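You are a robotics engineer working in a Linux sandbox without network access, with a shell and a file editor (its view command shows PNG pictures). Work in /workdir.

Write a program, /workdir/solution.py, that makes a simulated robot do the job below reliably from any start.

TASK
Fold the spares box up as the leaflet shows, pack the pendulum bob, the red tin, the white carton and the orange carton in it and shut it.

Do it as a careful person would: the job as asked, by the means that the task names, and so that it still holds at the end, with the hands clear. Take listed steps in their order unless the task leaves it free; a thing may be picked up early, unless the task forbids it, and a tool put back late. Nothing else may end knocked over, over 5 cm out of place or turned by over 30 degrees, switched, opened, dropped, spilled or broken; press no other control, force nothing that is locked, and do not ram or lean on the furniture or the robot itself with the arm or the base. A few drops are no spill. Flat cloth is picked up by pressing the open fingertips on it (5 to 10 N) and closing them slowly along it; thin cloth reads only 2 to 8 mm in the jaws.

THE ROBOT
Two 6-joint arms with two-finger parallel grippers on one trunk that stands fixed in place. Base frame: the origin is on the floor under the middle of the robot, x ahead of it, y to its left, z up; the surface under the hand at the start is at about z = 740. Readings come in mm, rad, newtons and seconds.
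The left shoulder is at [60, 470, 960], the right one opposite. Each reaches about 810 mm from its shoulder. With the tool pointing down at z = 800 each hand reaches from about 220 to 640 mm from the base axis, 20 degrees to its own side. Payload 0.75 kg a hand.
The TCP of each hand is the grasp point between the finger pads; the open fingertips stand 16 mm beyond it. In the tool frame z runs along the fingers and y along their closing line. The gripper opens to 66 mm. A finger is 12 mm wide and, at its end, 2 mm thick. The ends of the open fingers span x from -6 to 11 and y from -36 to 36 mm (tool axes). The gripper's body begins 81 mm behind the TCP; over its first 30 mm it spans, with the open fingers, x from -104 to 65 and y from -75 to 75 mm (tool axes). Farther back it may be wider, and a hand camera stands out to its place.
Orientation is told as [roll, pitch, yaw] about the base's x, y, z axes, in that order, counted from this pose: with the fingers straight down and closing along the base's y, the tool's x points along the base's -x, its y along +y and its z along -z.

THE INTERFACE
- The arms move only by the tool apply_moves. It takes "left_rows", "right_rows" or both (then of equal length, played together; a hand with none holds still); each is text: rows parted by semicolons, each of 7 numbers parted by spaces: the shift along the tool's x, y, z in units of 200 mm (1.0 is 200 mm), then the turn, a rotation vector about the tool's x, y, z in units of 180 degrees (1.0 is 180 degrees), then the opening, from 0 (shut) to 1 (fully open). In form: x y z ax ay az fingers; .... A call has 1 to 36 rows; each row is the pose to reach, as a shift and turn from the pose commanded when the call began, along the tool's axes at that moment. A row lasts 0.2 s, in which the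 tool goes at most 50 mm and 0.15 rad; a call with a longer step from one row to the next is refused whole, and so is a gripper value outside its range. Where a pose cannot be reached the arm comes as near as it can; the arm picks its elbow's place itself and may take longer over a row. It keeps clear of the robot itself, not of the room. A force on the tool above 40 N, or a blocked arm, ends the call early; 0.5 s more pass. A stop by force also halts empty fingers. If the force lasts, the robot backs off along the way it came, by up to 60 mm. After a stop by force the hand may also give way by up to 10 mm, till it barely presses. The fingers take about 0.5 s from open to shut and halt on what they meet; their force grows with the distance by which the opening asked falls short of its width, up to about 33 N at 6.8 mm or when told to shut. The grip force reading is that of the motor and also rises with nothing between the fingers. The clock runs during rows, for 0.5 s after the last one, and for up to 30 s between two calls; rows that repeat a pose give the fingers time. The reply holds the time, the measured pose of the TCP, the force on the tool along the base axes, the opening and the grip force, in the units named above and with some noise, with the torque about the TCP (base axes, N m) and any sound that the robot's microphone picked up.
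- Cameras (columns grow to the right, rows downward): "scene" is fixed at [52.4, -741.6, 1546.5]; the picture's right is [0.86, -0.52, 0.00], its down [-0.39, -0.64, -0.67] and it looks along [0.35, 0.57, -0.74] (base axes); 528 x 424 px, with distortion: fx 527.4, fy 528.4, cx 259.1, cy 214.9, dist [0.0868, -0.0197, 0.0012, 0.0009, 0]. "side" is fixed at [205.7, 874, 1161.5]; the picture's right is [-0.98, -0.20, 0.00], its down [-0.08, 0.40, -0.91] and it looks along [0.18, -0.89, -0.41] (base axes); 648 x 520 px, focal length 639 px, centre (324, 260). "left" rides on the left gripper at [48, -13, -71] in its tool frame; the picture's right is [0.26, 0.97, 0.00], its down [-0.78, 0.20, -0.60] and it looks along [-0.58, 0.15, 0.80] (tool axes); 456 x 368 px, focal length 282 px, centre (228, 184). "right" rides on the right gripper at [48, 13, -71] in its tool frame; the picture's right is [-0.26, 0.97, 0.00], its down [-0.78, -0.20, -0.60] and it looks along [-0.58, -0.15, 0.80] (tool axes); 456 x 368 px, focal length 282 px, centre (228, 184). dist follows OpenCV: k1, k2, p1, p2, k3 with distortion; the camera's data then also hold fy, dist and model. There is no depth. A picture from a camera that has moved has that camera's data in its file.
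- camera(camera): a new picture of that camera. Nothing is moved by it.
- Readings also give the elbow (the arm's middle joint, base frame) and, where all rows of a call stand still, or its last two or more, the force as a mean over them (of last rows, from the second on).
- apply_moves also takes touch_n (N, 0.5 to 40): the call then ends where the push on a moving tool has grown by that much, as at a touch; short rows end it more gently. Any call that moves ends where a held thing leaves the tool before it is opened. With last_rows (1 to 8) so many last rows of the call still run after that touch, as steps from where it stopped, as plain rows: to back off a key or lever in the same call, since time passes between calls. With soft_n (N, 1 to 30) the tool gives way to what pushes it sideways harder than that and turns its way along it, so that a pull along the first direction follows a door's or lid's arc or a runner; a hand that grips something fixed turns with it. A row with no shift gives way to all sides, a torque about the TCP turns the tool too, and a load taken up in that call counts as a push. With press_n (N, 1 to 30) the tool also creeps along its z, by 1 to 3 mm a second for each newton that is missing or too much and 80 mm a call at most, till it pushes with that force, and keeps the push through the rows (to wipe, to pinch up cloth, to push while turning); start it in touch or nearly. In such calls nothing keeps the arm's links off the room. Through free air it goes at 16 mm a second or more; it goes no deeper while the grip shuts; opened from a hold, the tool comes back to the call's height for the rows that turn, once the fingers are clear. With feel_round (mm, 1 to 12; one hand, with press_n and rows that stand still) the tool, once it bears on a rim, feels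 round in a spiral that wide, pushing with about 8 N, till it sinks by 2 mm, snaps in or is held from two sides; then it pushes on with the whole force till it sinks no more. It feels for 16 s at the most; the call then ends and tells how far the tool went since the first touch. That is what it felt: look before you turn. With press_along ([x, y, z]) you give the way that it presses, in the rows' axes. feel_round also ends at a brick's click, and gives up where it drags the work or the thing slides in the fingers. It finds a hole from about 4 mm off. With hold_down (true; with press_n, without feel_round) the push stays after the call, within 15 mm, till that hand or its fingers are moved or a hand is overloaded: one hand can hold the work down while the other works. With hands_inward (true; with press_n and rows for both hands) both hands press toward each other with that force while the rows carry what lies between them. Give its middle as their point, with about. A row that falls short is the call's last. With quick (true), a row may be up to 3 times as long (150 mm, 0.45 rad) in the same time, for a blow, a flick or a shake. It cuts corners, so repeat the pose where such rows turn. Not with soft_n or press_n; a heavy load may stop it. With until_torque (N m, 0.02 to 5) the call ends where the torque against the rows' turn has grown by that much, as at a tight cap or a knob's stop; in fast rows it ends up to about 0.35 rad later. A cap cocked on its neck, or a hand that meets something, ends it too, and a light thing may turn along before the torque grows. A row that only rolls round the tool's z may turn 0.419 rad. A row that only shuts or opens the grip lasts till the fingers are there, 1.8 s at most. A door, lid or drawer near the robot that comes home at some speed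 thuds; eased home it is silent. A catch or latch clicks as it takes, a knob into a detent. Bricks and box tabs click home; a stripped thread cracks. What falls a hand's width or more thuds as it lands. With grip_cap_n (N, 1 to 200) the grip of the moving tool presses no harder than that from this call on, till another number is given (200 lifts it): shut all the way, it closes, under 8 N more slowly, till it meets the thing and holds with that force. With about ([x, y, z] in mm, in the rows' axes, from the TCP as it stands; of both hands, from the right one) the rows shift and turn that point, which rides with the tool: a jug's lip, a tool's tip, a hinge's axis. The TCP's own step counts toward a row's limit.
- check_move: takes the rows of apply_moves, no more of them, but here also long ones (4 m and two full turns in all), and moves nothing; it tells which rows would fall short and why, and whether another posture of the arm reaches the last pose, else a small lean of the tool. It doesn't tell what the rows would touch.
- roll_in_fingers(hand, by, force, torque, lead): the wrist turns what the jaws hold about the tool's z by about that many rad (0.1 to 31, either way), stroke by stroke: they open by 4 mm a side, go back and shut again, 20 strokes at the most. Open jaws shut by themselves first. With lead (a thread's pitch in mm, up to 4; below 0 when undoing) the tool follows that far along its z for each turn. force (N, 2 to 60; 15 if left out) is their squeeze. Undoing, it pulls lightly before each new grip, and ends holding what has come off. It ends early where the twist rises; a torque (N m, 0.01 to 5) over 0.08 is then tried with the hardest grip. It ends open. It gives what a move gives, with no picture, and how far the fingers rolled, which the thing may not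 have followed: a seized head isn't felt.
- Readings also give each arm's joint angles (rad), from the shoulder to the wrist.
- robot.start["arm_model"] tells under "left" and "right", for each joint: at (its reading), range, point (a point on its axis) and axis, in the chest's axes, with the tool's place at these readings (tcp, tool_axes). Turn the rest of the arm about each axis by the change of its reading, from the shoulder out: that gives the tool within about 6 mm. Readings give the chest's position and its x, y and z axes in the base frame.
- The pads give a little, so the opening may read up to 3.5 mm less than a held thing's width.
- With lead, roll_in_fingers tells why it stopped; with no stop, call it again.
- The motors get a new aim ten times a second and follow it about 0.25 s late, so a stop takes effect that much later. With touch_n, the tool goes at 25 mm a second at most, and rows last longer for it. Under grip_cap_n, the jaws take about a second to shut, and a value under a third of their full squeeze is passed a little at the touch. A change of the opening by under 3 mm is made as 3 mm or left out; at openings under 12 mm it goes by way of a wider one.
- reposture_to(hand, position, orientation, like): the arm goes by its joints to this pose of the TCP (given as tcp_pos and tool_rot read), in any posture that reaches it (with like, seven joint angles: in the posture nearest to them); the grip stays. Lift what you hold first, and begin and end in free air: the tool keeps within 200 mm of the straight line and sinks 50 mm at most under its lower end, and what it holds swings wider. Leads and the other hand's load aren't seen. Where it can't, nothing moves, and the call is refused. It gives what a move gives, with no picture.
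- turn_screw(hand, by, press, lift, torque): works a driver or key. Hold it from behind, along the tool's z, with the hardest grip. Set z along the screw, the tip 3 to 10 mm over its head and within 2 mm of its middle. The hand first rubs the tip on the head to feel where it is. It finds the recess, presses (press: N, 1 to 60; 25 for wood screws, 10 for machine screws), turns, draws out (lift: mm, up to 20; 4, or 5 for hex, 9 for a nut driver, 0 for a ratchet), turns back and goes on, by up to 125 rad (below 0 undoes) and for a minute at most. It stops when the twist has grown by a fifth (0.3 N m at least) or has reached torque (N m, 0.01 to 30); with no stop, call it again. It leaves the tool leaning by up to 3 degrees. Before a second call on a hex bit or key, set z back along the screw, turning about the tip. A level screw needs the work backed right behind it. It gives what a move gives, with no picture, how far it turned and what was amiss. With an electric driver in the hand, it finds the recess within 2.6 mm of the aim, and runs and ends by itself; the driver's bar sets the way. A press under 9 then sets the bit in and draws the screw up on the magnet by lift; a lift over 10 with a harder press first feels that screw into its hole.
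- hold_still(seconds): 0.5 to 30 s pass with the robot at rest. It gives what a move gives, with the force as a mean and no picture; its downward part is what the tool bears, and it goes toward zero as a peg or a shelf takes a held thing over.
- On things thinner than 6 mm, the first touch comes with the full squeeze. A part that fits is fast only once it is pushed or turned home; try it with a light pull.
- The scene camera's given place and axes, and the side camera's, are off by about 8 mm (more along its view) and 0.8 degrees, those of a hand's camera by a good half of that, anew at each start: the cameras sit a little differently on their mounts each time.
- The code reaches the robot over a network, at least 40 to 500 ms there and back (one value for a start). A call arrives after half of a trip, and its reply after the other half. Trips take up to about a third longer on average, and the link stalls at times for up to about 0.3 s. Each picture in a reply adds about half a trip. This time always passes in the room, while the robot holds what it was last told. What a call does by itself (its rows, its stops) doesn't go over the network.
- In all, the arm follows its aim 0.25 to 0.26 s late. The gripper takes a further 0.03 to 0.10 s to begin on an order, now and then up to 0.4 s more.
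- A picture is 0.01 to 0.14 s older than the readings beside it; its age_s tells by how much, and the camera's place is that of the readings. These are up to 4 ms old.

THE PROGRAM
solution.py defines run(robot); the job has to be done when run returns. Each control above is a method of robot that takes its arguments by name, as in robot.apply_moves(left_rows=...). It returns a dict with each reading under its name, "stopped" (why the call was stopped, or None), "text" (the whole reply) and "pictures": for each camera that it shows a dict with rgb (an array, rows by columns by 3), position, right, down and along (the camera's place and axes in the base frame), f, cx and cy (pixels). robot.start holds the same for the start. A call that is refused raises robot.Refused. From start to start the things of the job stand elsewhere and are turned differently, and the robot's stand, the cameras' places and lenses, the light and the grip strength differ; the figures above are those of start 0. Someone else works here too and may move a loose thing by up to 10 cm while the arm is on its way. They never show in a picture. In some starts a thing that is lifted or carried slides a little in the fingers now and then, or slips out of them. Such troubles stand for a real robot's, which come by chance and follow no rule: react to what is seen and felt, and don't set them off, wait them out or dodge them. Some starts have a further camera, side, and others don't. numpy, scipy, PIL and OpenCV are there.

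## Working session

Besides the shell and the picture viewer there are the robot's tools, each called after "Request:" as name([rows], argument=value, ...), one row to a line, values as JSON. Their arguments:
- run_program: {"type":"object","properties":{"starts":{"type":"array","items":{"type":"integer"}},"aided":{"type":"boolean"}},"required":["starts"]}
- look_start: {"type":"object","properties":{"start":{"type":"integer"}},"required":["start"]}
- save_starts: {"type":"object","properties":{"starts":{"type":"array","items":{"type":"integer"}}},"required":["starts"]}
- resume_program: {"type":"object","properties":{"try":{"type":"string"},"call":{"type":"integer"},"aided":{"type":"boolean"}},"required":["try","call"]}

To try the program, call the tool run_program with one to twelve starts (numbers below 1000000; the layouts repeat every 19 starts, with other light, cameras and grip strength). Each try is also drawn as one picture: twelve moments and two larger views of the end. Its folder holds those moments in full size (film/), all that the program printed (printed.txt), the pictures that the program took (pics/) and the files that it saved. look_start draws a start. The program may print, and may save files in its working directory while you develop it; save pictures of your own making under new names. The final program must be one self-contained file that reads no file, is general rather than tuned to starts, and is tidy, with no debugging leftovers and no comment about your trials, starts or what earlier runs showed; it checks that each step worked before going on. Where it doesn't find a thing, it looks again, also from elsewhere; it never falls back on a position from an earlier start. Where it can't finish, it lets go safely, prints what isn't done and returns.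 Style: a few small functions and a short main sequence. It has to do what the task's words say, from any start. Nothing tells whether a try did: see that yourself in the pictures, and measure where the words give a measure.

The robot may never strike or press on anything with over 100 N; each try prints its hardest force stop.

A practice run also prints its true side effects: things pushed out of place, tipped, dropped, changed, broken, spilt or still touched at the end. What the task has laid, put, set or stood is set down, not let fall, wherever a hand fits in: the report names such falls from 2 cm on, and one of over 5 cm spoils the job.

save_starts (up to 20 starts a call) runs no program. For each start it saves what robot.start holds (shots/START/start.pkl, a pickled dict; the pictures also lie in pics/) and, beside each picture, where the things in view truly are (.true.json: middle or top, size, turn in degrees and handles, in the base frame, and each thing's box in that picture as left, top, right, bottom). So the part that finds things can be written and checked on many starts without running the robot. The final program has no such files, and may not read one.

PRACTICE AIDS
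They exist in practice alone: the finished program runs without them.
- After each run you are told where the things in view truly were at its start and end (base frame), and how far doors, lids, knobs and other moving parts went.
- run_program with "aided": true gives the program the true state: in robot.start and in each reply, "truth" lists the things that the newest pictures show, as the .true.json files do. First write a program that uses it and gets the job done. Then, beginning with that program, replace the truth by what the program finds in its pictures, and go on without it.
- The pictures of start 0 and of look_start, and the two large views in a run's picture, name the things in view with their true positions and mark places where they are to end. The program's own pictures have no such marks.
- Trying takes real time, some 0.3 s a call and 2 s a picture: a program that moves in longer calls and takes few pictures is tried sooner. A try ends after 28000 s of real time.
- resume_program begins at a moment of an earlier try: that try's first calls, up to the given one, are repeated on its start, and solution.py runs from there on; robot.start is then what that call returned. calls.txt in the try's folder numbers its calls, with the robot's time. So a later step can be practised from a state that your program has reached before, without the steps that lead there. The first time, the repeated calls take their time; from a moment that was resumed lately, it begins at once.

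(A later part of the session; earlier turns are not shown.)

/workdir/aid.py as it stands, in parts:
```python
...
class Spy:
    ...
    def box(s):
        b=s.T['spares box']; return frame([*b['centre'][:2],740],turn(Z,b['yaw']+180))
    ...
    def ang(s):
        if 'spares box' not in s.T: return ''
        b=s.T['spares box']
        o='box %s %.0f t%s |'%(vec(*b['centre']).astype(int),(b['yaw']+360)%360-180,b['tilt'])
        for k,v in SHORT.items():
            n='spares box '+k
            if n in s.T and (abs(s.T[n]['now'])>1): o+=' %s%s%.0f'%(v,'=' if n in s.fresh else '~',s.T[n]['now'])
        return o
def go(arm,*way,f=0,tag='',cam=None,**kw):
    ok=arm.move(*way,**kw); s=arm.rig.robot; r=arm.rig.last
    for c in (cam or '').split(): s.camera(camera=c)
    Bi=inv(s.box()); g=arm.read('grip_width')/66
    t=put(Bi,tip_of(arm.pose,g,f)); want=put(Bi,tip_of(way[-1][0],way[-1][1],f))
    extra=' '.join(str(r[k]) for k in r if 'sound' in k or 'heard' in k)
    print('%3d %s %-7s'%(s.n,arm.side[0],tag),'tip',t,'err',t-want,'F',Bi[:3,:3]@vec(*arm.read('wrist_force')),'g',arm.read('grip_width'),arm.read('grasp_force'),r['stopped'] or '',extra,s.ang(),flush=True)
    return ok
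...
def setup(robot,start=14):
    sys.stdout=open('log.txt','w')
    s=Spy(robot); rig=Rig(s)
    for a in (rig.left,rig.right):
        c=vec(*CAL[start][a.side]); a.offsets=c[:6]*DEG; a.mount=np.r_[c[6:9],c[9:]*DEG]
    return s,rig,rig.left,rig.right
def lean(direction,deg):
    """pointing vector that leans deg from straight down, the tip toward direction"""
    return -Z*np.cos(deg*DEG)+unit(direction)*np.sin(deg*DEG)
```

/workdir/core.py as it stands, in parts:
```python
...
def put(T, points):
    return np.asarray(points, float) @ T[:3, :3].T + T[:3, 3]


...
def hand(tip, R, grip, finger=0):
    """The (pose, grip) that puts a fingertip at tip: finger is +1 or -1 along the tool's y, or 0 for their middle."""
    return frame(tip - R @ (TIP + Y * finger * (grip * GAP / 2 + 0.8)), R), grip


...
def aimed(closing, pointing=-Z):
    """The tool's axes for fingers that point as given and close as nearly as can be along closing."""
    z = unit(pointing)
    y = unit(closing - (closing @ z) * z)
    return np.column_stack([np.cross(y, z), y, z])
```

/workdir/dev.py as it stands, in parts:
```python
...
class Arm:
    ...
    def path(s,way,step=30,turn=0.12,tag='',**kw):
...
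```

View /workdir/v/a.png

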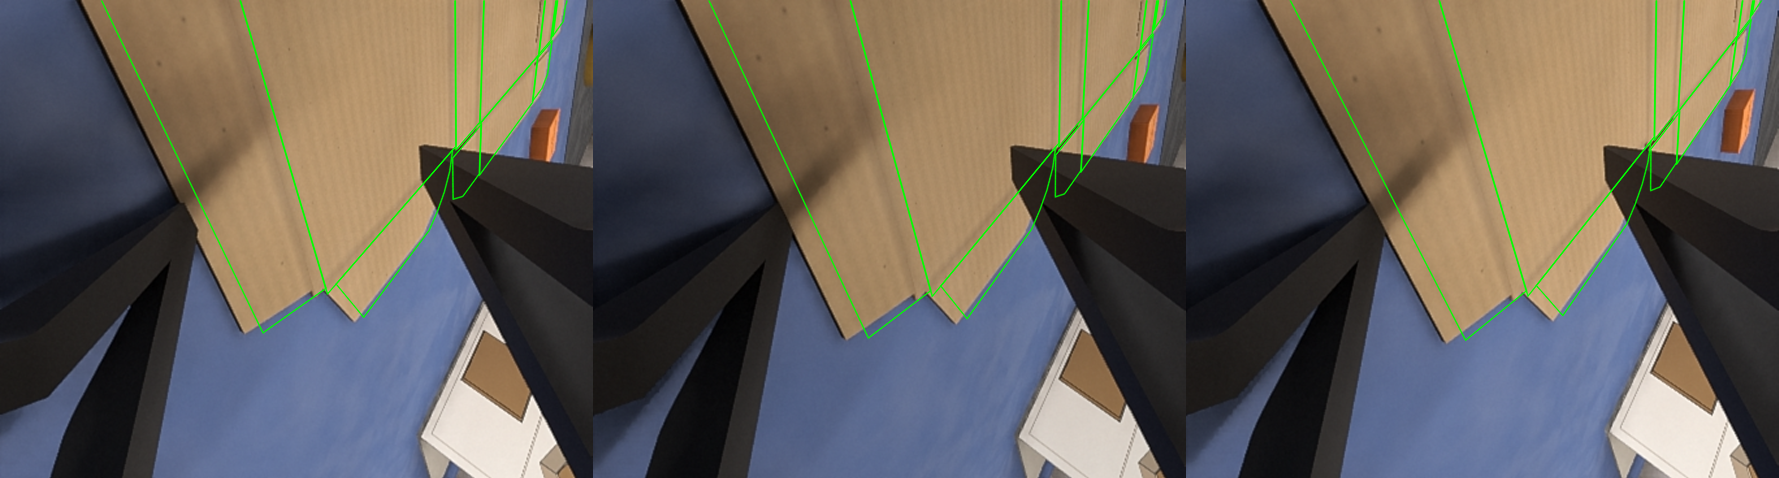

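```bash
cd /workdir && ls && cat core.py
```

```text
__pycache__
aid.py
boxfit.py
cal_fit.pkl
calan.py
calan2.py
core.py
dev.py
fran.py
last.sh
mont.py
pics
runs
shots
solution.py
start0
tips.py
v
viz.py
import numpy as np
import cv2
from scipy.spatial.transform import Rotation

DEG = np.pi / 180
X, Y, Z = np.eye(3)
TABLE = 740.0
JOINTS = [0, 1, 3, 4, 5, 6]
GAP = 66.0
TIP = np.array([2.7, 0.0, 16.0])


def vec(*a):
    return np.array(a, float)


def unit(a):
    return a / np.linalg.norm(a)


def turn(axis, degrees):
    return cv2.Rodrigues(unit(vec(*axis)) * degrees * DEG)[0]


def rotvec(R):
    return Rotation.from_matrix(R).as_rotvec()


def frame(p=(0, 0, 0), R=np.eye(3)):
    T = np.eye(4)
    T[:3, :3], T[:3, 3] = R, p
    return T


def twist(x):
    return frame(x[:3], cv2.Rodrigues(vec(*x[3:6]))[0])


def inv(T):
    return frame(-T[:3, :3].T @ T[:3, 3], T[:3, :3].T)


def put(T, points):
    return np.asarray(points, float) @ T[:3, :3].T + T[:3, 3]


def about(point, R):
    return frame(point - R @ point, R)


def blend(A, B, t):
    R = A[:3, :3] @ cv2.Rodrigues(t * rotvec(A[:3, :3].T @ B[:3, :3]))[0]
    return frame(A[:3, 3] + t * (B[:3, 3] - A[:3, 3]), R)


class Arm:
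    """One arm: its kinematics, the errors of its readings, and moves that allow for joint friction."""

    def __init__(self, rig, side):
        model = rig.robot.start["arm_model"][side]
        chest = vec(*rig.robot.start["chest position"])
        self.rig, self.side = rig, side
        self.zero = vec(*model["at"])[JOINTS]
        self.limits = np.array(model["range"])[JOINTS]
        self.points = np.array(model["point"])[JOINTS] + chest
        self.axes = np.array([unit(vec(*a)) for a in np.array(model["axis"])[JOINTS]])
        self.home = frame(model["tcp"] + chest, Rotation.from_matrix(np.array(model["tool_axes"]).T).as_matrix())
        self.offsets, self.mount = np.zeros(6), np.zeros(6)
        self.aim, self.sense, self.grip = self.q, np.zeros(6), 1.0

    def read(self, key):
        return self.rig.last[f"{self.side}_{key}"]

    @property
    def q(self):
        return vec(*self.read("joint angles"))[JOINTS]

    @property
    def pose(self):
        return self.forward(self.q + self.offsets)[0]

    def forward(self, q):
        T, points, axes = np.eye(4), np.zeros((6, 3)), np.zeros((6, 3))
        for j in range(6):
            points[j], axes[j] = put(T, self.points[j]), T[:3, :3] @ self.axes[j]
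            T = T @ about(self.points[j], cv2.Rodrigues(self.axes[j] * (q[j] - self.zero[j]))[0])
        T = T @ self.home
        return T, np.vstack([np.cross(axes, T[:3, 3] - points).T, axes.T]), points

    def solve(self, goal, q):
        """Joint readings near q that put the tool truly at goal, and what is left over in mm."""
        weight = vec(1, 1, 1, 150, 150, 150)
        for _ in range(40):
            T, J, _ = self.forward(q + self.offsets)
            miss = weight * np.r_[goal[:3, 3] - T[:3, 3], rotvec(goal[:3, :3] @ T[:3, :3].T)]
            if np.linalg.norm(miss) < 0.05:
                break
            J = J * weight[:, None]
            dq = np.linalg.solve(J.T @ J + 20 * np.eye(6), J.T @ miss)
            q = np.clip(q + dq * min(1, 0.3 / np.abs(dq).max()), self.limits[:, 0] + 0.04, self.limits[:, 1] - 0.04)
        return q, np.linalg.norm(miss)

    def lag(self, q, sense):
        """By how much each joint trails its aim when it has last moved in the given sense."""
        points = self.forward(q)[2]
        reach = np.linalg.norm((points[4] - points[1])[:2]) / 500
        return sense * vec(3, 12 * reach, 8.5, 4.5, 4.5, 4.5) / 1000 + vec(0, -2 * reach, 0, 0, -1, 0) / 1000

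    def plan(self, way, step, spin):
        """Joint aims along straight lines through way, a list of (pose, grip)."""
        q, T, grip, sense, rows = self.q, self.pose, self.grip, self.sense.copy(), []
        for goal, goal_grip in way:
            count = int(max(1, np.ceil(np.linalg.norm(goal[:3, 3] - T[:3, 3]) / step),
                            np.ceil(np.linalg.norm(rotvec(T[:3, :3].T @ goal[:3, :3])) / (spin * DEG))))
            for k in range(1, count + 1):
                new, miss = self.solve(blend(T, goal, k / count), q)
                if miss > 3:
                    raise Stuck(f"the {self.side} hand cannot reach {goal[:3, 3].round()}")
                sense = np.clip(sense + (new - q) / 0.001, -1, 1)
                q = new
                rows.append((q + self.lag(q, sense), grip + (goal_grip - grip) * k / count, sense))
            T, grip = goal, goal_grip
        return rows

    def text(self, rows):
        back, lines = inv(self.forward(self.aim)[0]), []
        for aim, grip, _ in rows:
            T = back @ self.forward(aim)[0]
            lines.append(" ".join(f"{x:.6f}" for x in [*T[:3, 3] / 200, *rotvec(T[:3, :3]) / np.pi, np.clip(grip, 0, 1)]))
        return ";".join(lines)

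    def move(self, *way, **options):
        return self.rig.move({self: way}, **options)


class Stuck(Exception):
    """The job cannot go on."""


class Rig:
    """The robot with its two arms and its newest readings."""

    def __init__(self, robot):
        self.robot, self.last = robot, robot.start
        self.left, self.right = Arm(self, "left"), Arm(self, "right")

    def move(self, ways, step=30, spin=6, free=False, **options):
        plans = {arm: arm.plan(way, step, spin) for arm, way in ways.items()}
        length = max(map(len, plans.values()))
        for first in range(0, length, 36):
            part = {arm: [rows[min(k, len(rows) - 1)] for k in range(first, min(length, first + 36))]
                    for arm, rows in plans.items()}
            self.last = self.robot.apply_moves(**{f"{arm.side}_rows": arm.text(rows) for arm, rows in part.items()}, **options)
            for arm, rows in part.items():
                arm.aim, arm.grip, arm.sense = rows[-1]
                if self.last["stopped"] or free:
                    arm.aim = arm.q + arm.lag(arm.q, arm.sense)
            if self.last["stopped"]:
                return False
        return True


def hand(tip, R, grip, finger=0):
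    """The (pose, grip) that puts a fingertip at tip: finger is +1 or -1 along the tool's y, or 0 for their middle."""
    return frame(tip - R @ (TIP + Y * finger * (grip * GAP / 2 + 0.8)), R), grip


def tip_of(T, grip, finger=0):
    return put(T, TIP + Y * finger * (grip * GAP / 2 + 0.8))


def aimed(closing, pointing=-Z):
    """The tool's axes for fingers that point as given and close as nearly as can be along closing."""
    z = unit(pointing)
    y = unit(closing - (closing @ z) * z)
    return np.column_stack([np.cross(y, z), y, z])
```

```bash
cd /workdir && cat aid.py && cat boxfit.py && cat solution.py && cat viz.py mont.py last.sh
```

```text
# development helpers: truth logging
import sys, pickle
from core import *
np.set_printoptions(precision=1,suppress=True,linewidth=200)
SHORT={'front wall':'F','wall top':'T','inner wall':'I','right side':'RS','left side':'LS','right front ear':'RF','left front ear':'LF','right back ear':'RB','left back ear':'LB','back wall':'B','lid':'LID','left lid wing':'LW','right lid wing':'RW','lid flap':'FL'}
class Spy:
    def __init__(s,robot):
        s._r=robot; s.start=robot.start; s.Refused=robot.Refused; s.T={}; s.n=0; s.fresh=set(); s.note(robot.start)
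    def note(s,r):
        s.fresh=set()
        for t in r.get('truth',[]) or []: s.T[t['name']]=t; s.fresh.add(t['name'])
    def __getattr__(s,k):
        f=getattr(s._r,k)
        def g(**kw):
            r=f(**kw); s.n+=1; s.note(r); return r
        return g
    def box(s):
        b=s.T['spares box']; return frame([*b['centre'][:2],740],turn(Z,b['yaw']+180))
    def angles(s): return {v:s.T['spares box '+k]['now'] for k,v in SHORT.items() if 'spares box '+k in s.T}
    def ang(s):
        if 'spares box' not in s.T: return ''
        b=s.T['spares box']
        o='box %s %.0f t%s |'%(vec(*b['centre']).astype(int),(b['yaw']+360)%360-180,b['tilt'])
        for k,v in SHORT.items():
            n='spares box '+k
            if n in s.T and (abs(s.T[n]['now'])>1): o+=' %s%s%.0f'%(v,'=' if n in s.fresh else '~',s.T[n]['now'])
        return o
def go(arm,*way,f=0,tag='',cam=None,**kw):
    ok=arm.move(*way,**kw); s=arm.rig.robot; r=arm.rig.last
    for c in (cam or '').split(): s.camera(camera=c)
    Bi=inv(s.box()); g=arm.read('grip_width')/66
    t=put(Bi,tip_of(arm.pose,g,f)); want=put(Bi,tip_of(way[-1][0],way[-1][1],f))
    extra=' '.join(str(r[k]) for k in r if 'sound' in k or 'heard' in k)
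    print('%3d %s %-7s'%(s.n,arm.side[0],tag),'tip',t,'err',t-want,'F',Bi[:3,:3]@vec(*arm.read('wrist_force')),'g',arm.read('grip_width'),arm.read('grasp_force'),r['stopped'] or '',extra,s.ang(),flush=True)
    return ok
CAL={14:dict(right=[-1.86,.01,-.3,2.03,4.02,-2.6,4.28,-1.53,-4.51,.06,.13,-.03],left=[.29,-.03,.28,-.1,-1.02,-5.59,-7.14,-1.22,2.62,0,-.04,.18])}
def setup(robot,start=14):
    sys.stdout=open('log.txt','w')
    s=Spy(robot); rig=Rig(s)
    for a in (rig.left,rig.right):
        c=vec(*CAL[start][a.side]); a.offsets=c[:6]*DEG; a.mount=np.r_[c[6:9],c[9:]*DEG]
    return s,rig,rig.left,rig.right
def lean(direction,deg):
    """pointing vector that leans deg from straight down, the tip toward direction"""
    return -Z*np.cos(deg*DEG)+unit(direction)*np.sin(deg*DEG)
import numpy as np, cv2
from dev import *
from viz import proj, load
TH=3.0
def mirror(p): return [(-a,b) for a,b in p][::-1]
def sym(p): return p+mirror(p)
_side=[(86.5,-83.3),(136,-83.3),(136,83.3),(86.5,83.3)]
_fear=[(88.5,83.3),(134.3,83.3),(134.3,122),(124.5,142),(88.5,142)]
_bear=[(a,-b) for a,b in _fear][::-1]
_wing=[(82,-292),(124,-277),(124,-186),(117,-171),(108,-158),(96,-147.5),(82,-142)]
# name: parent, hinge point, hinge axis, outline (counter-clockwise), all in the flat blank
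PANELS={
 'base':(None,None,None,[(86.5,-86.5),(86.5,86.5),(-86.5,86.5),(-86.5,-86.5)]),
 'LS':('base',(86.5,0),(0,-1),_side),'RS':('base',(-86.5,0),(0,1),mirror(_side)),
 'LF':('LS',(0,83.3),(1,0),_fear),'RF':('RS',(0,83.3),(1,0),mirror(_fear)),
 'LB':('LS',(0,-83.3),(-1,0),_bear),'RB':('RS',(0,-83.3),(-1,0),mirror(_bear)),
 'F':('base',(0,86.5),(1,0),sym([(86,86.5),(86,135.5)])),
 'T':('F',(0,135.5),(1,0),sym([(83.5,135.5),(83.5,142.3)])),
 'I':('T',(0,142.3),(1,0),sym([(83.5,142.3),(80.5,189),(64,189),(62,192.5),(33,192.5),(31,189)])),
 'B':('base',(0,-86.5),(-1,0),sym([(85,-135.7),(85,-86.5)])),
 'LID':('B',(0,-135.7),(-1,0),sym([(82,-299.7),(82,-135.7)])),
 'LW':('LID',(82,0),(0,-1),_wing),'RW':('LID',(-82,0),(0,1),mirror(_wing)),
 'FL':('LID',(0,-299.7),(-1,0),sym([(66,-341),(78,-299.7)])),
}
def frames(ang):
    F={}
    for n,(par,pt,ax,_) in PANELS.items():
        if par is None: F[n]=(np.eye(3),np.zeros(3)); continue
        R=rot([*ax,0],ang.get(n,0)*D); p=A(*pt,TH/2); Rp,tp=F[par]
        F[n]=(Rp@R,Rp@(p-R@p)+tp)
    return F
def flat_samples(step=5):
    P=[];N=[]
    polys=[np.array(v[3],np.float32) for v in PANELS.values()]
    for poly in polys:
        for a,b in zip(poly,np.roll(poly,-1,0)):
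            l=np.linalg.norm(b-a); n=A(b[1]-a[1],a[0]-b[0])/l; k=max(1,int(l/step))
            for t in (np.arange(k)+.5)/k:
                p=a+(b-a)*t; q=p+n*4.5
                if all(cv2.pointPolygonTest(o,(float(q[0]),float(q[1])),False)<0 for o in polys): P.append([*p,TH]); N.append([*n,0])
    return np.array(P),np.array(N)
FP,FN=flat_samples()
def sample(im,px): return cv2.remap(im,(px[...,0]-.5).astype(np.float32),(px[...,1]-.5).astype(np.float32),cv2.INTER_LINEAR,borderValue=np.nan)
def moved(c,x):
    Q=Rot.from_rotvec(x[3:6]).as_matrix(); d=dict(c); d['position']=c['position']+x[:3]
    for k in('right','down','along'): d[k]=Q@c[k]
    return d
def fit_flat(c,o,B,prior=(15,0.07),ranges=(45,45,30,30,20,12,8,5,4,3)):
    rgb=cv2.GaussianBlur(c['rgb'].astype(np.float32),(0,0),0.8)
    r,g,b=rgb.transpose(2,0,1); s=r+g+b+30
    card=(r-b)/s; blue=card<-0.05
    E=np.clip(card,-0.12,0.12).astype(np.float32); red=np.ascontiguousarray(r)
    P=o+FP@B.T; N=FN@B.T; x=np.zeros(6); W0=np.diag([1/prior[0]]*3+[1/prior[1]]*3)
    for rg in ranges:
        cc=moved(c,x); ok=(P-cc['position'])@cc['along']>20
        p=proj(cc,P); n=proj(cc,P+N)-p; t=proj(cc,P+np.cross(N,[0,0,1]))-p
        t/=np.linalg.norm(t,axis=1)[:,None]; m=np.c_[t[:,1],-t[:,0]]; m*=np.sign((m*n).sum(1))[:,None]
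        ks=np.arange(-rg-4,rg+4.01,0.5); px=p[:,None]+ks[None,:,None]*m[:,None]
        e=sample(E,px); sc=np.nan_to_num(np.minimum(e[:,:-16],-e[:,16:]),nan=-1); kk=ks[8:-8]
        gr=np.nan_to_num(sample(red,px)); gr=gr[:,7:-9]-gr[:,9:-7]
        sc=np.where(sc>0.03,gr,0)*np.exp(-0.5*(kk/rg)**2); i=sc.argmax(1); ok&=(sc.max(1)>3)&(i>0)&(i<len(kk)-1)
        j=np.clip(i,1,len(kk)-2); a_=np.arange(len(j)); y0,y1,y2=gr[a_,j-1],gr[a_,j],gr[a_,j+1]
        d=kk[j]+0.5*np.clip(0.5*(y0-y2)/np.minimum(y0-2*y1+y2,-1e-3),-1,1)
        J=np.stack([((proj(moved(c,x+h),P)-p)*m).sum(1)/h.sum() for h in np.diag([.1]*3+[1e-4]*3)],1)[ok]; d=d[ok]
        dx=np.zeros(6); sg=max(0.5,rg/5)
        for _ in range(6):
            w=1/(1+((d-J@dx)/sg)**2)/sg**2
            dx=np.linalg.solve(J.T@(J*w[:,None])+W0**2,J.T@(w*d)-W0**2@x)
        x=x+dx
    res=d-J@dx
    return x,dict(n=int(ok.sum()),rms=float(np.median(abs(res))*1.48),sd=np.sqrt(np.diag(np.linalg.inv(J.T@(J*w[:,None])+W0**2))),res=res,ok=ok,J=J,scale=np.abs((m*n).sum(1))[ok])
def draw(c,o,B,ang={},s=2):
    im=cv2.resize(c['rgb'][:,:,::-1],None,fx=s,fy=s,interpolation=cv2.INTER_CUBIC); F=frames(ang)
    for n,(R,t) in F.items():
        poly=np.array([[*p,TH] for p in PANELS[n][3]])
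        pts=np.concatenate([np.linspace(a,b,8) for a,b in zip(poly,np.roll(poly,-1,0))]); pts=o+(pts@R.T+t)@B.T
        px=proj(c,pts); z=(pts-c['position'])@c['along']
        for k in range(len(px)-1):
            if min(z[k],z[k+1])>15 and np.abs(px[k:k+2]).max()<2000: cv2.line(im,tuple((px[k]*s*16-8).astype(int)),tuple((px[k+1]*s*16-8).astype(int)),(0,255,0),1,cv2.LINE_AA,4)
    return im
import sys; sys.path.insert(0,'/workdir')
from aid import *
def run(robot):
    s,rig,L,R=setup(robot)
    B=s.box(); u,v=B[:3,0],B[:3,1]; P=lambda *a: put(B,a)
    go(R,hand(P(0,-250,230),aimed(v),1),free=True)
    d=unit(vec(.5,-.87,0)); RL=aimed(np.cross(Z,d),lean(d,25))
    go(L,hand(P(0,60,80),RL,0),free=True); go(L,hand(P(0,60,10),RL,0),free=True)
    go(L,hand(P(0,60,4),RL,0),step=3); go(L,hand(P(0,60,-5),RL,0),step=3,tag='hold')
    R1=aimed(v,lean(v,50))
    go(R,hand(P(0,-352,80),R1,1,-1),f=-1,free=True)
    go(R,hand(P(0,-352,8),R1,1,-1),f=-1,free=True,cam='right')
    go(R,hand(P(0,-350,-2),R1,1,-1),f=-1,step=3,tag='down',cam='right')
    for b in (-343,-336,-329,-322):
        go(R,hand(P(0,b,-2),R1,1,-1),f=-1,step=3,tag='in',cam='right')
    for h in (5,12,20,30):
        go(R,hand(P(0,-322+h/3,h),R1,1,-1),f=-1,step=3,tag='up',cam='right')
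    go(R,hand(P(0,-360,40),R1,1,-1),f=-1,tag='away',cam='right')
import cv2,json,numpy as np
from dev import *
def load(f):
    c=json.load(open(f[:-4]+'.json')); c={k:(np.array(v) if isinstance(v,list) else v) for k,v in c.items()}
    c['rgb']=cv2.imread(f)[:,:,::-1].copy(); return c
def proj(c,P):
    d=np.asarray(P,float)-c['position']; z=d@c['along']; x=d@c['right']/z; y=d@c['down']/z
    if 'dist' in c:
        k1,k2,p1,p2,k3=c['dist']; r2=x*x+y*y; s=1+k1*r2+k2*r2**2+k3*r2**3
        x,y=x*s+2*p1*x*y+p2*(r2+2*x*x),y*s+p1*(r2+2*y*y)+2*p2*x*y
    return np.stack([c['f']*x+c['cx'],c.get('fy',c['f'])*y+c['cy']],-1)
def rect(c,o,a,b,ra,rb,s=3,grid=10,gain=1):
    U,V=np.meshgrid(np.arange(ra[0],ra[1],1/s),np.arange(rb[0],rb[1],1/s))
    px=(proj(c,o+U[...,None]*a+V[...,None]*b)-0.5).astype(np.float32)
    im=cv2.remap(c['rgb'][:,:,::-1],px[...,0],px[...,1],cv2.INTER_CUBIC)
    im=np.clip(im*float(gain),0,255).astype(np.uint8)
    if grid:
        ov=im.copy()
        for u in range(int(np.ceil(ra[0]/grid))*grid,int(ra[1]),grid):
            x=int((u-ra[0])*s); cv2.line(ov,(x,0),(x,im.shape[0]),(0,255,255) if u%(5*grid)==0 else (255,255,255),1)
        for v in range(int(np.ceil(rb[0]/grid))*grid,int(rb[1]),grid):
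            y=int((v-rb[0])*s); cv2.line(ov,(0,y),(im.shape[1],y),(0,255,255) if v%(5*grid)==0 else (255,255,255),1)
        im=cv2.addWeighted(im,0.75,ov,0.25,0)
        for u in range(int(np.ceil(ra[0]/grid/5))*grid*5,int(ra[1]),grid*5): cv2.putText(im,str(u),(int((u-ra[0])*s)+2,12),0,0.45,(0,0,255),1)
        for v in range(int(np.ceil(rb[0]/grid/5))*grid*5,int(rb[1]),grid*5): cv2.putText(im,str(v),(2,int((v-rb[0])*s)-2),0,0.45,(0,0,255),1)
    return im
import sys,cv2,numpy as np
def mont(files,out,cols=3,scale=1.0,rot=False):
    ims=[]
    for f in files:
        im=cv2.imread(f)
        if rot and ('left' in f.split('/')[-1] or 'right' in f.split('/')[-1]): im=im[::-1,::-1].copy()
        ims.append((im,f))
    h,w=ims[0][0].shape[:2]; w=int(w*scale); h=int(h*scale)
    out_=[]
    for im,f in ims:
        im=cv2.resize(im,(w,h),interpolation=cv2.INTER_CUBIC if scale>=1 else cv2.INTER_AREA)
        cv2.putText(im,f.split('/')[-1][:-4],(4,14),0,0.5,(0,255,255),1); out_.append(im)
    while len(out_)%cols: out_.append(np.zeros_like(out_[0]))
    cv2.imwrite(out,np.vstack([np.hstack(out_[i:i+cols]) for i in range(0,len(out_),cols)]))
if __name__=='__main__':
    mont(sys.argv[4:],sys.argv[1],int(sys.argv[2]),float(sys.argv[3].rstrip('r')),sys.argv[3].endswith('r'))
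#!/bin/bash
ls -dt /workdir/runs/*/ | head -1 | sed 's:/$::'
```

View /workdir/start0/pics/000_scene.png

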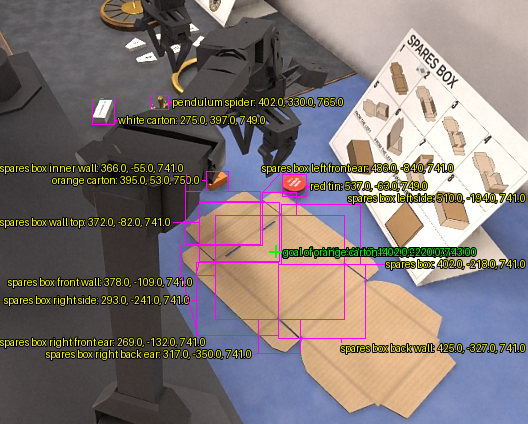

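```bash
cd /workdir && ls runs v shots/14 shots/14/pics 2>/dev/null; cat calan2.py; cat shots/14/pics/*scene.true.json 2>/dev/null | head -c 5000
```

```text
runs:
002_start0
003_start0
004_start0
005_start0
006_start14
007_start14
008_start14
008_start16
008_start3
009_start14
009_start3
010_start14

shots/14:
pics
start.pkl

shots/14/pics:
000_left.json
000_left.png
000_left.true.json
000_right.json
000_right.png
000_right.true.json
000_scene.json
000_scene.png
000_scene.true.json
000_side.json
000_side.png
000_side.true.json

v:
a.png
b.png
c.png
tip_14_left.pkl
tip_14_right.pkl
tip_16_left.pkl
tip_16_right.pkl
tip_3_left.pkl
tip_3_right.pkl
from boxfit import *
import pickle
np.set_printoptions(precision=2)
out=pickle.load(open('cal_fit.pkl','rb'))
for s,d in out.items():
  for side in ('right','left'):
    K=Kin(d['model'][side]); E=[e for e in d['data'] if e['side']==side and e['n']>90 and e['rms']<0.6]
    rows={k:[] for k in 'abcd'}; ys=[]; Ls=[]; fke=[]
    for e in E:
        r=e['r']; q=A(*r[side+'_joint angles'])[[0,1,3,4,5,6]]; p,R,J,P=K.fk(q,True); c=e['c']
        fke.append(p-A(*r[side+'_tcp_pos']))
        W=J[3:].T; Jc=np.vstack([np.cross(W,c['position']-P).T,W.T])
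        # gravity torque (rough masses)
        coms=[(1,(P[1]+P[2])/2,0.8),(2,(P[2]+P[3])/2,0.5),(3,(P[3]+P[4])/2,0.4),(4,(P[4]+P[5])/2,0.1),(5,p-R[:,2]*95-R[:,0]*12,0.8)]
        tau=np.array([sum(np.cross(cm-P[j],[0,0,-9.81*m])@W[j] for k,cm,m in coms if k>=j) for j in range(6)])/1000
        M=np.zeros((6,6)); M[:3,:3]=R; M[3:,3:]=R
        L=np.linalg.cholesky(np.linalg.inv(np.linalg.inv(e['H']+1e-6*np.eye(6))+np.diag([.4]*3+[.001]*3)**2)).T
        Bx=np.zeros((6,3)); Bx[0,0]=Bx[1,1]=1; Bx[5,2]=1; Bx[:3,2]=np.cross([0,0,1],c['position']-d['o'])
        e.update(Jc=Jc,tau=tau,M=M,L=L,Bx=Bx,p=p,q=q)
    print(s,side,len(E),'fk err',np.abs(fke).max(0),'mean x',np.mean([e['x'] for e in E],0)*A(1,1,1,1/D,1/D,1/D),'sd',np.std([e['x'] for e in E],0)*A(1,1,1,1/D,1/D,1/D))
    for name in ('off','off+grav','off+grav+sign'):
        As=[]
        for e in E:
            cols=[e['Jc'],e['M'],e['Bx']]; pr=[.05]*6+[4]*3+[.008]*3+[.5,.5,.006]
            if 'grav' in name: cols.append(e['Jc'][:,1:]*e['tau'][1:]); pr+=[.01,.01,.05,.05,.05]
            if 'sign' in name: cols.append(e['Jc'][:,1:]*np.tanh(e['tau'][1:]/0.05)); pr+=[.02]*5
            As.append(np.hstack(cols))
        Aw=np.vstack([e['L']@a for e,a in zip(E,As)]); y=np.concatenate([e['L']@e['x'] for e in E])
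        th=np.linalg.solve(Aw.T@Aw+np.diag(1/np.array(pr)**2),Aw.T@y)
        res=np.array([e['x']-a@th for e,a in zip(E,As)])
        print('   ',name,'chi',np.sqrt(np.mean((Aw@th-y)**2)).round(2),'res',np.median(abs(res),0)*1.48*A(1,1,1,1/D,1/D,1/D),'off',th[:6]/D,'mount',th[6:9],th[9:12]/D,th[15:]/D)
{"time_s": 0.0, "things": [{"name": "spares box", "centre": [365.0, -130.0, 741.0], "size": [173.0, 173.0, 3.0], "yaw": 171.0, "tilt": 0, "foot_top_z": [740.0, 743.0], "box": [198, 190, 302, 271]}, {"name": "pendulum bob", "centre": [343.0, 99.0, 749.0], "size": [55.0, 66.0, 18.0], "yaw": -134.0, "tilt": 0, "foot_top_z": [740.0, 758.0], "box": [304, 285, 338, 312]}, {"name": "spares box inside", "top": [365.0, -131.0, 743.0], "size": [146.0, 136.0], "yaw": 171.0}, {"name": "red tin", "centre": [439.0, 160.0, 749.0], "size": [52.0, 52.0, 19.0], "yaw": 12.0, "tilt": 0, "foot_top_z": [740.0, 759.0], "box": [284, 333, 315, 365]}, {"name": "white carton", "centre": [322.0, 244.0, 749.0], "size": [75.0, 30.0, 19.0], "yaw": 73.0, "tilt": 0, "foot_top_z": [740.0, 759.0], "box": [363, 330, 400, 379]}, {"name": "orange carton", "centre": [583.0, -30.0, 750.0], "size": [60.0, 45.0, 20.0], "yaw": -1.0, "tilt": 0, "foot_top_z": [740.0, 760.0], "box": [157, 288, 198, 326]}, {"name": "spares box right side", "centre": [255.0, -112.0, 741.0], "moves": "turns", "axis": [0.16, 0.99, 0.0], "pivot": [280.0, -116.0, 741.0], "now": 0.0, "shut_open": [90.0, 0.0], "box": [269, 184, 321, 242]}, {"name": "spares box back wall", "centre": [348.0, -240.0, 741.0], "moves": "turns", "axis": [-0.99, 0.16, 0.0], "pivot": [352.0, -215.0, 741.0], "now": -0.0, "shut_open": [90.0, 0.0], "box": [191, 176, 268, 212]}, {"name": "spares box front wall", "centre": [382.0, -20.0, 741.0], "moves": "turns", "axis":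 [0.99, -0.16, 0.0], "pivot": [379.0, -44.0, 741.0], "now": -0.0, "shut_open": [90.0, 0.0], "box": [226, 243, 313, 290]}, {"name": "spares box right back ear", "centre": [238.0, -222.0, 741.0], "handles": [[239.0, -243.0, 741.0]], "moves": "turns", "axis": [-0.99, 0.16, 0.0], "pivot": [242.0, -195.0, 741.0], "now": 0.0, "shut_open": [90.0, 0.0], "box": [260, 171, 287, 190]}, {"name": "spares box left side", "centre": [475.0, -147.0, 741.0], "moves": "turns", "axis": [-0.16, -0.99, 0.0], "pivot": [451.0, -143.0, 741.0], "now": 0.0, "shut_open": [90.0, 0.0], "box": [177, 212, 225, 277]}, {"name": "spares box right front ear", "centre": [273.0, -1.0, 741.0], "handles": [[281.0, 20.0, 741.0]], "moves": "turns", "axis": [0.99, -0.16, 0.0], "pivot": [268.0, -30.0, 741.0], "now": -0.0, "shut_open": [90.0, 0.0], "box": [302, 235, 329, 264]}, {"name": "spares box wall top", "centre": [387.0, 8.0, 741.0], "moves": "turns", "axis": [0.99, -0.16, 0.0], "pivot": [386.0, 4.0, 741.0], "now": -0.0, "shut_open": [90.0, 0.0], "box": [236, 261, 313, 291]}, {"name": "spares box left back ear", "centre": [458.0, -256.0, 741.0], "handles": [[445.0, -276.0, 741.0]], "moves": "turns", "axis": [-0.99, 0.16, 0.0], "pivot": [463.0, -229.0, 741.0], "now": 0.0, "shut_open": [90.0, 0.0], "box": [174, 195, 197, 218]}, {"name": "spares box inner wall", "centre": [391.0, 35.0, 741.0], "handles": [[394.0, 51.0, 741.0]], "moves": "turns", "axis": [0.99, -0.16, 0.0], "pivot": [387.0, 11.0, 741.0], "now": 0.0, "shut_open": [90.0, 0.0], "box": [237, 263, 322, 312]}, {"name": "spares box left front ear", "centre": [492.0, -36.0, 741.0], "handles": [[486.0, -12.0, 741.0]], "moves": "turns", "axis": [0.99, -0.16, 0.0], "pivot": [489.0, -65.0, 741.0], "now": -0.0, "shut_open": [90.0, 0.0], "box": [203, 269, 235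, 299]}]}
```

```bash
cd /workdir && cat > solution.py <<'EOF'
import sys; sys.path.insert(0,'/workdir')
from aid import *
def run(robot):
    s,rig,L,R=setup(robot)
    B=s.box(); u,v=B[:3,0],B[:3,1]; P=lambda *a: put(B,a)
    # tool y = +u : finger +1 is A (on the base), -1 is B (at the edge)
    def Rt(a): return aimed(u,lean(u,a))
    go(R,hand(P(-76,0,120),Rt(1.5),1,1),f=1,free=True,cam='right')
    go(R,hand(P(-76,0,10),Rt(1.5),1,1),f=1,free=True,cam='right')
    go(R,hand(P(-76,0,3),Rt(1.5),1,1),f=1,step=3,tag='touch')
    go(R,hand(P(-76,0,-8),Rt(1.5),1,1),f=1,step=3,tag='press',cam='right')
    g=0.8
    go(R,hand(P(-76,0,-8),Rt(1.5),g,1),f=1,step=2,tag='close',cam='right')
    for a in (5,10,20,30,40,50):
        g-=0.015
        go(R,hand(P(-76,0,-8),Rt(-a),g,1),f=1,spin=4,tag='roll%d'%a,cam='right')
    go(R,hand(P(-76,0,-8),Rt(-a),1,1),f=1,tag='open',cam='right')
    go(R,hand(P(-56,0,60),Rt(-a),1,1),f=1,tag='away',cam='right')
    s.hold_still(seconds=10); print(s.ang())
EOF
```

```text
(no output)
```

Request:
run_program(starts=[14], aided=true)

```text
start 14: the program ran to its end; ended at 34 s after 26 calls; force stops 0; side effects: none; picture: runs/011_start14/film.png
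truly, at the start (base frame, mm): spares box middle [365.0, -130.0, 741.0], turned 171.0 degrees; pendulum bob middle [343.0, 99.0, 749.0], turned -134.0 degrees; spares box inside top [365.0, -131.0, 743.0], turned 171.0 degrees; red tin middle [439.0, 160.0, 749.0], turned 12.0 degrees; white carton middle [322.0, 244.0, 749.0], turned 73.0 degrees; orange carton middle [583.0, -30.0, 750.0], turned -1.0 degrees; spares box right side middle [255.0, -112.0, 741.0], turned to 0.0 degrees (shut 90.0, open 0.0); spares box back wall middle [348.0, -240.0, 741.0], turned to -0.0 degrees (shut 90.0, open 0.0); spares box front wall middle [382.0, -20.0, 741.0], turned to -0.0 degrees (shut 90.0, open 0.0); spares box right back ear middle [238.0, -222.0, 741.0], turned to 0.0 degrees (shut 90.0, open 0.0); spares box left side middle [475.0, -147.0, 741.0], turned to 0.0 degrees (shut 90.0, open 0.0); spares box right front ear middle [273.0, -1.0, 741.0], turned to -0.0 degrees (shut 90.0, open 0.0); spares box wall top middle [387.0, 8.0, 741.0], turned to -0.0 degrees (shut 90.0, open 0.0); spares box left back ear middle [458.0, -256.0, 741.0], turned to 0.0 degrees (shut 90.0, open 0.0); spares box inner wall middle [391.0, 35.0, 741.0], turned to 0.0 degrees (shut 90.0, open 0.0); spares box left front ear middle [492.0, -36.0, 741.0], turned to -0.0 degrees (shut 90.0, open 0.0)
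truly, at the end (base frame, mm): spares box middle [365.0, -130.0, 741.0], turned 171.0 degrees; pendulum bob middle [343.0, 99.0, 749.0], turned -134.0 degrees; spares box inside top [365.0, -131.0, 743.0], turned 171.0 degrees; red tin middle [439.0, 160.0, 749.0], turned 12.0 degrees; white carton middle [322.0, 244.0, 749.0], turned 73.0 degrees; orange carton middle [583.0, -30.0, 750.0], turned -1.0 degrees; spares box right side middle [255.0, -112.0, 742.0], turned to 0.0 degrees (shut 90.0, open 0.0); spares box right back ear middle [238.0, -222.0, 742.0], turned to 0.0 degrees (shut 90.0, open 0.0); spares box back wall middle [348.0, -240.0, 741.0], turned to -0.0 degrees (shut 90.0, open 0.0); spares box right front ear middle [273.0, -1.0, 742.0], turned to 0.0 degrees (shut 90.0, open 0.0); spares box front wall middle [382.0, -20.0, 741.0], turned to 0.0 degrees (shut 90.0, open 0.0); spares box wall top middle [387.0, 8.0, 742.0], turned to -0.0 degrees (shut 90.0, open 0.0); spares box left side middle [475.0, -147.0, 741.0], turned to 0.0 degrees (shut 90.0, open 0.0); spares box inner wall middle [391.0, 35.0, 742.0], turned to -0.0 degrees (shut 90.0, open 0.0); spares box left back ear middle [458.0, -256.0, 742.0], turned to 0.0 degrees (shut 90.0, open 0.0); spares box left front ear middle [492.0, -36.0, 741.0], turned to -0.0 degrees (shut 90.0, open 0.0)
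truly, parts that move: spares box right side turns from 90 (shut) to 0 (open) degrees: 0 at the start, 0 to 0 on the way, 0 at the end; spares box back wall turns from 90 (shut) to 0 (open) degrees: -0 at the start, -0 to -0 on the way, -0 at the end; spares box front wall turns from 90 (shut) to 0 (open) degrees: -0 at the start, -0 to -0 on the way, 0 at the end; spares box right back ear turns from 90 (shut) to 0 (open) degrees: 0 at the start, 0 to 0 on the way, 0 at the end; spares box left side turns from 90 (shut) to 0 (open) degrees: 0 at the start, 0 to 0 on the way, 0 at the end; spares box right front ear turns from 90 (shut) to 0 (open) degrees: -0 at the start, -0 to -0 on the way, 0 at the end; spares box wall top turns from 90 (shut) to 0 (open) degrees: -0 at the start, -0 to -0 on the way, -0 at the end; spares box left back ear turns from 90 (shut) to 0 (open) degrees: 0 at the start, 0 to 0 on the way, 0 at the end
```

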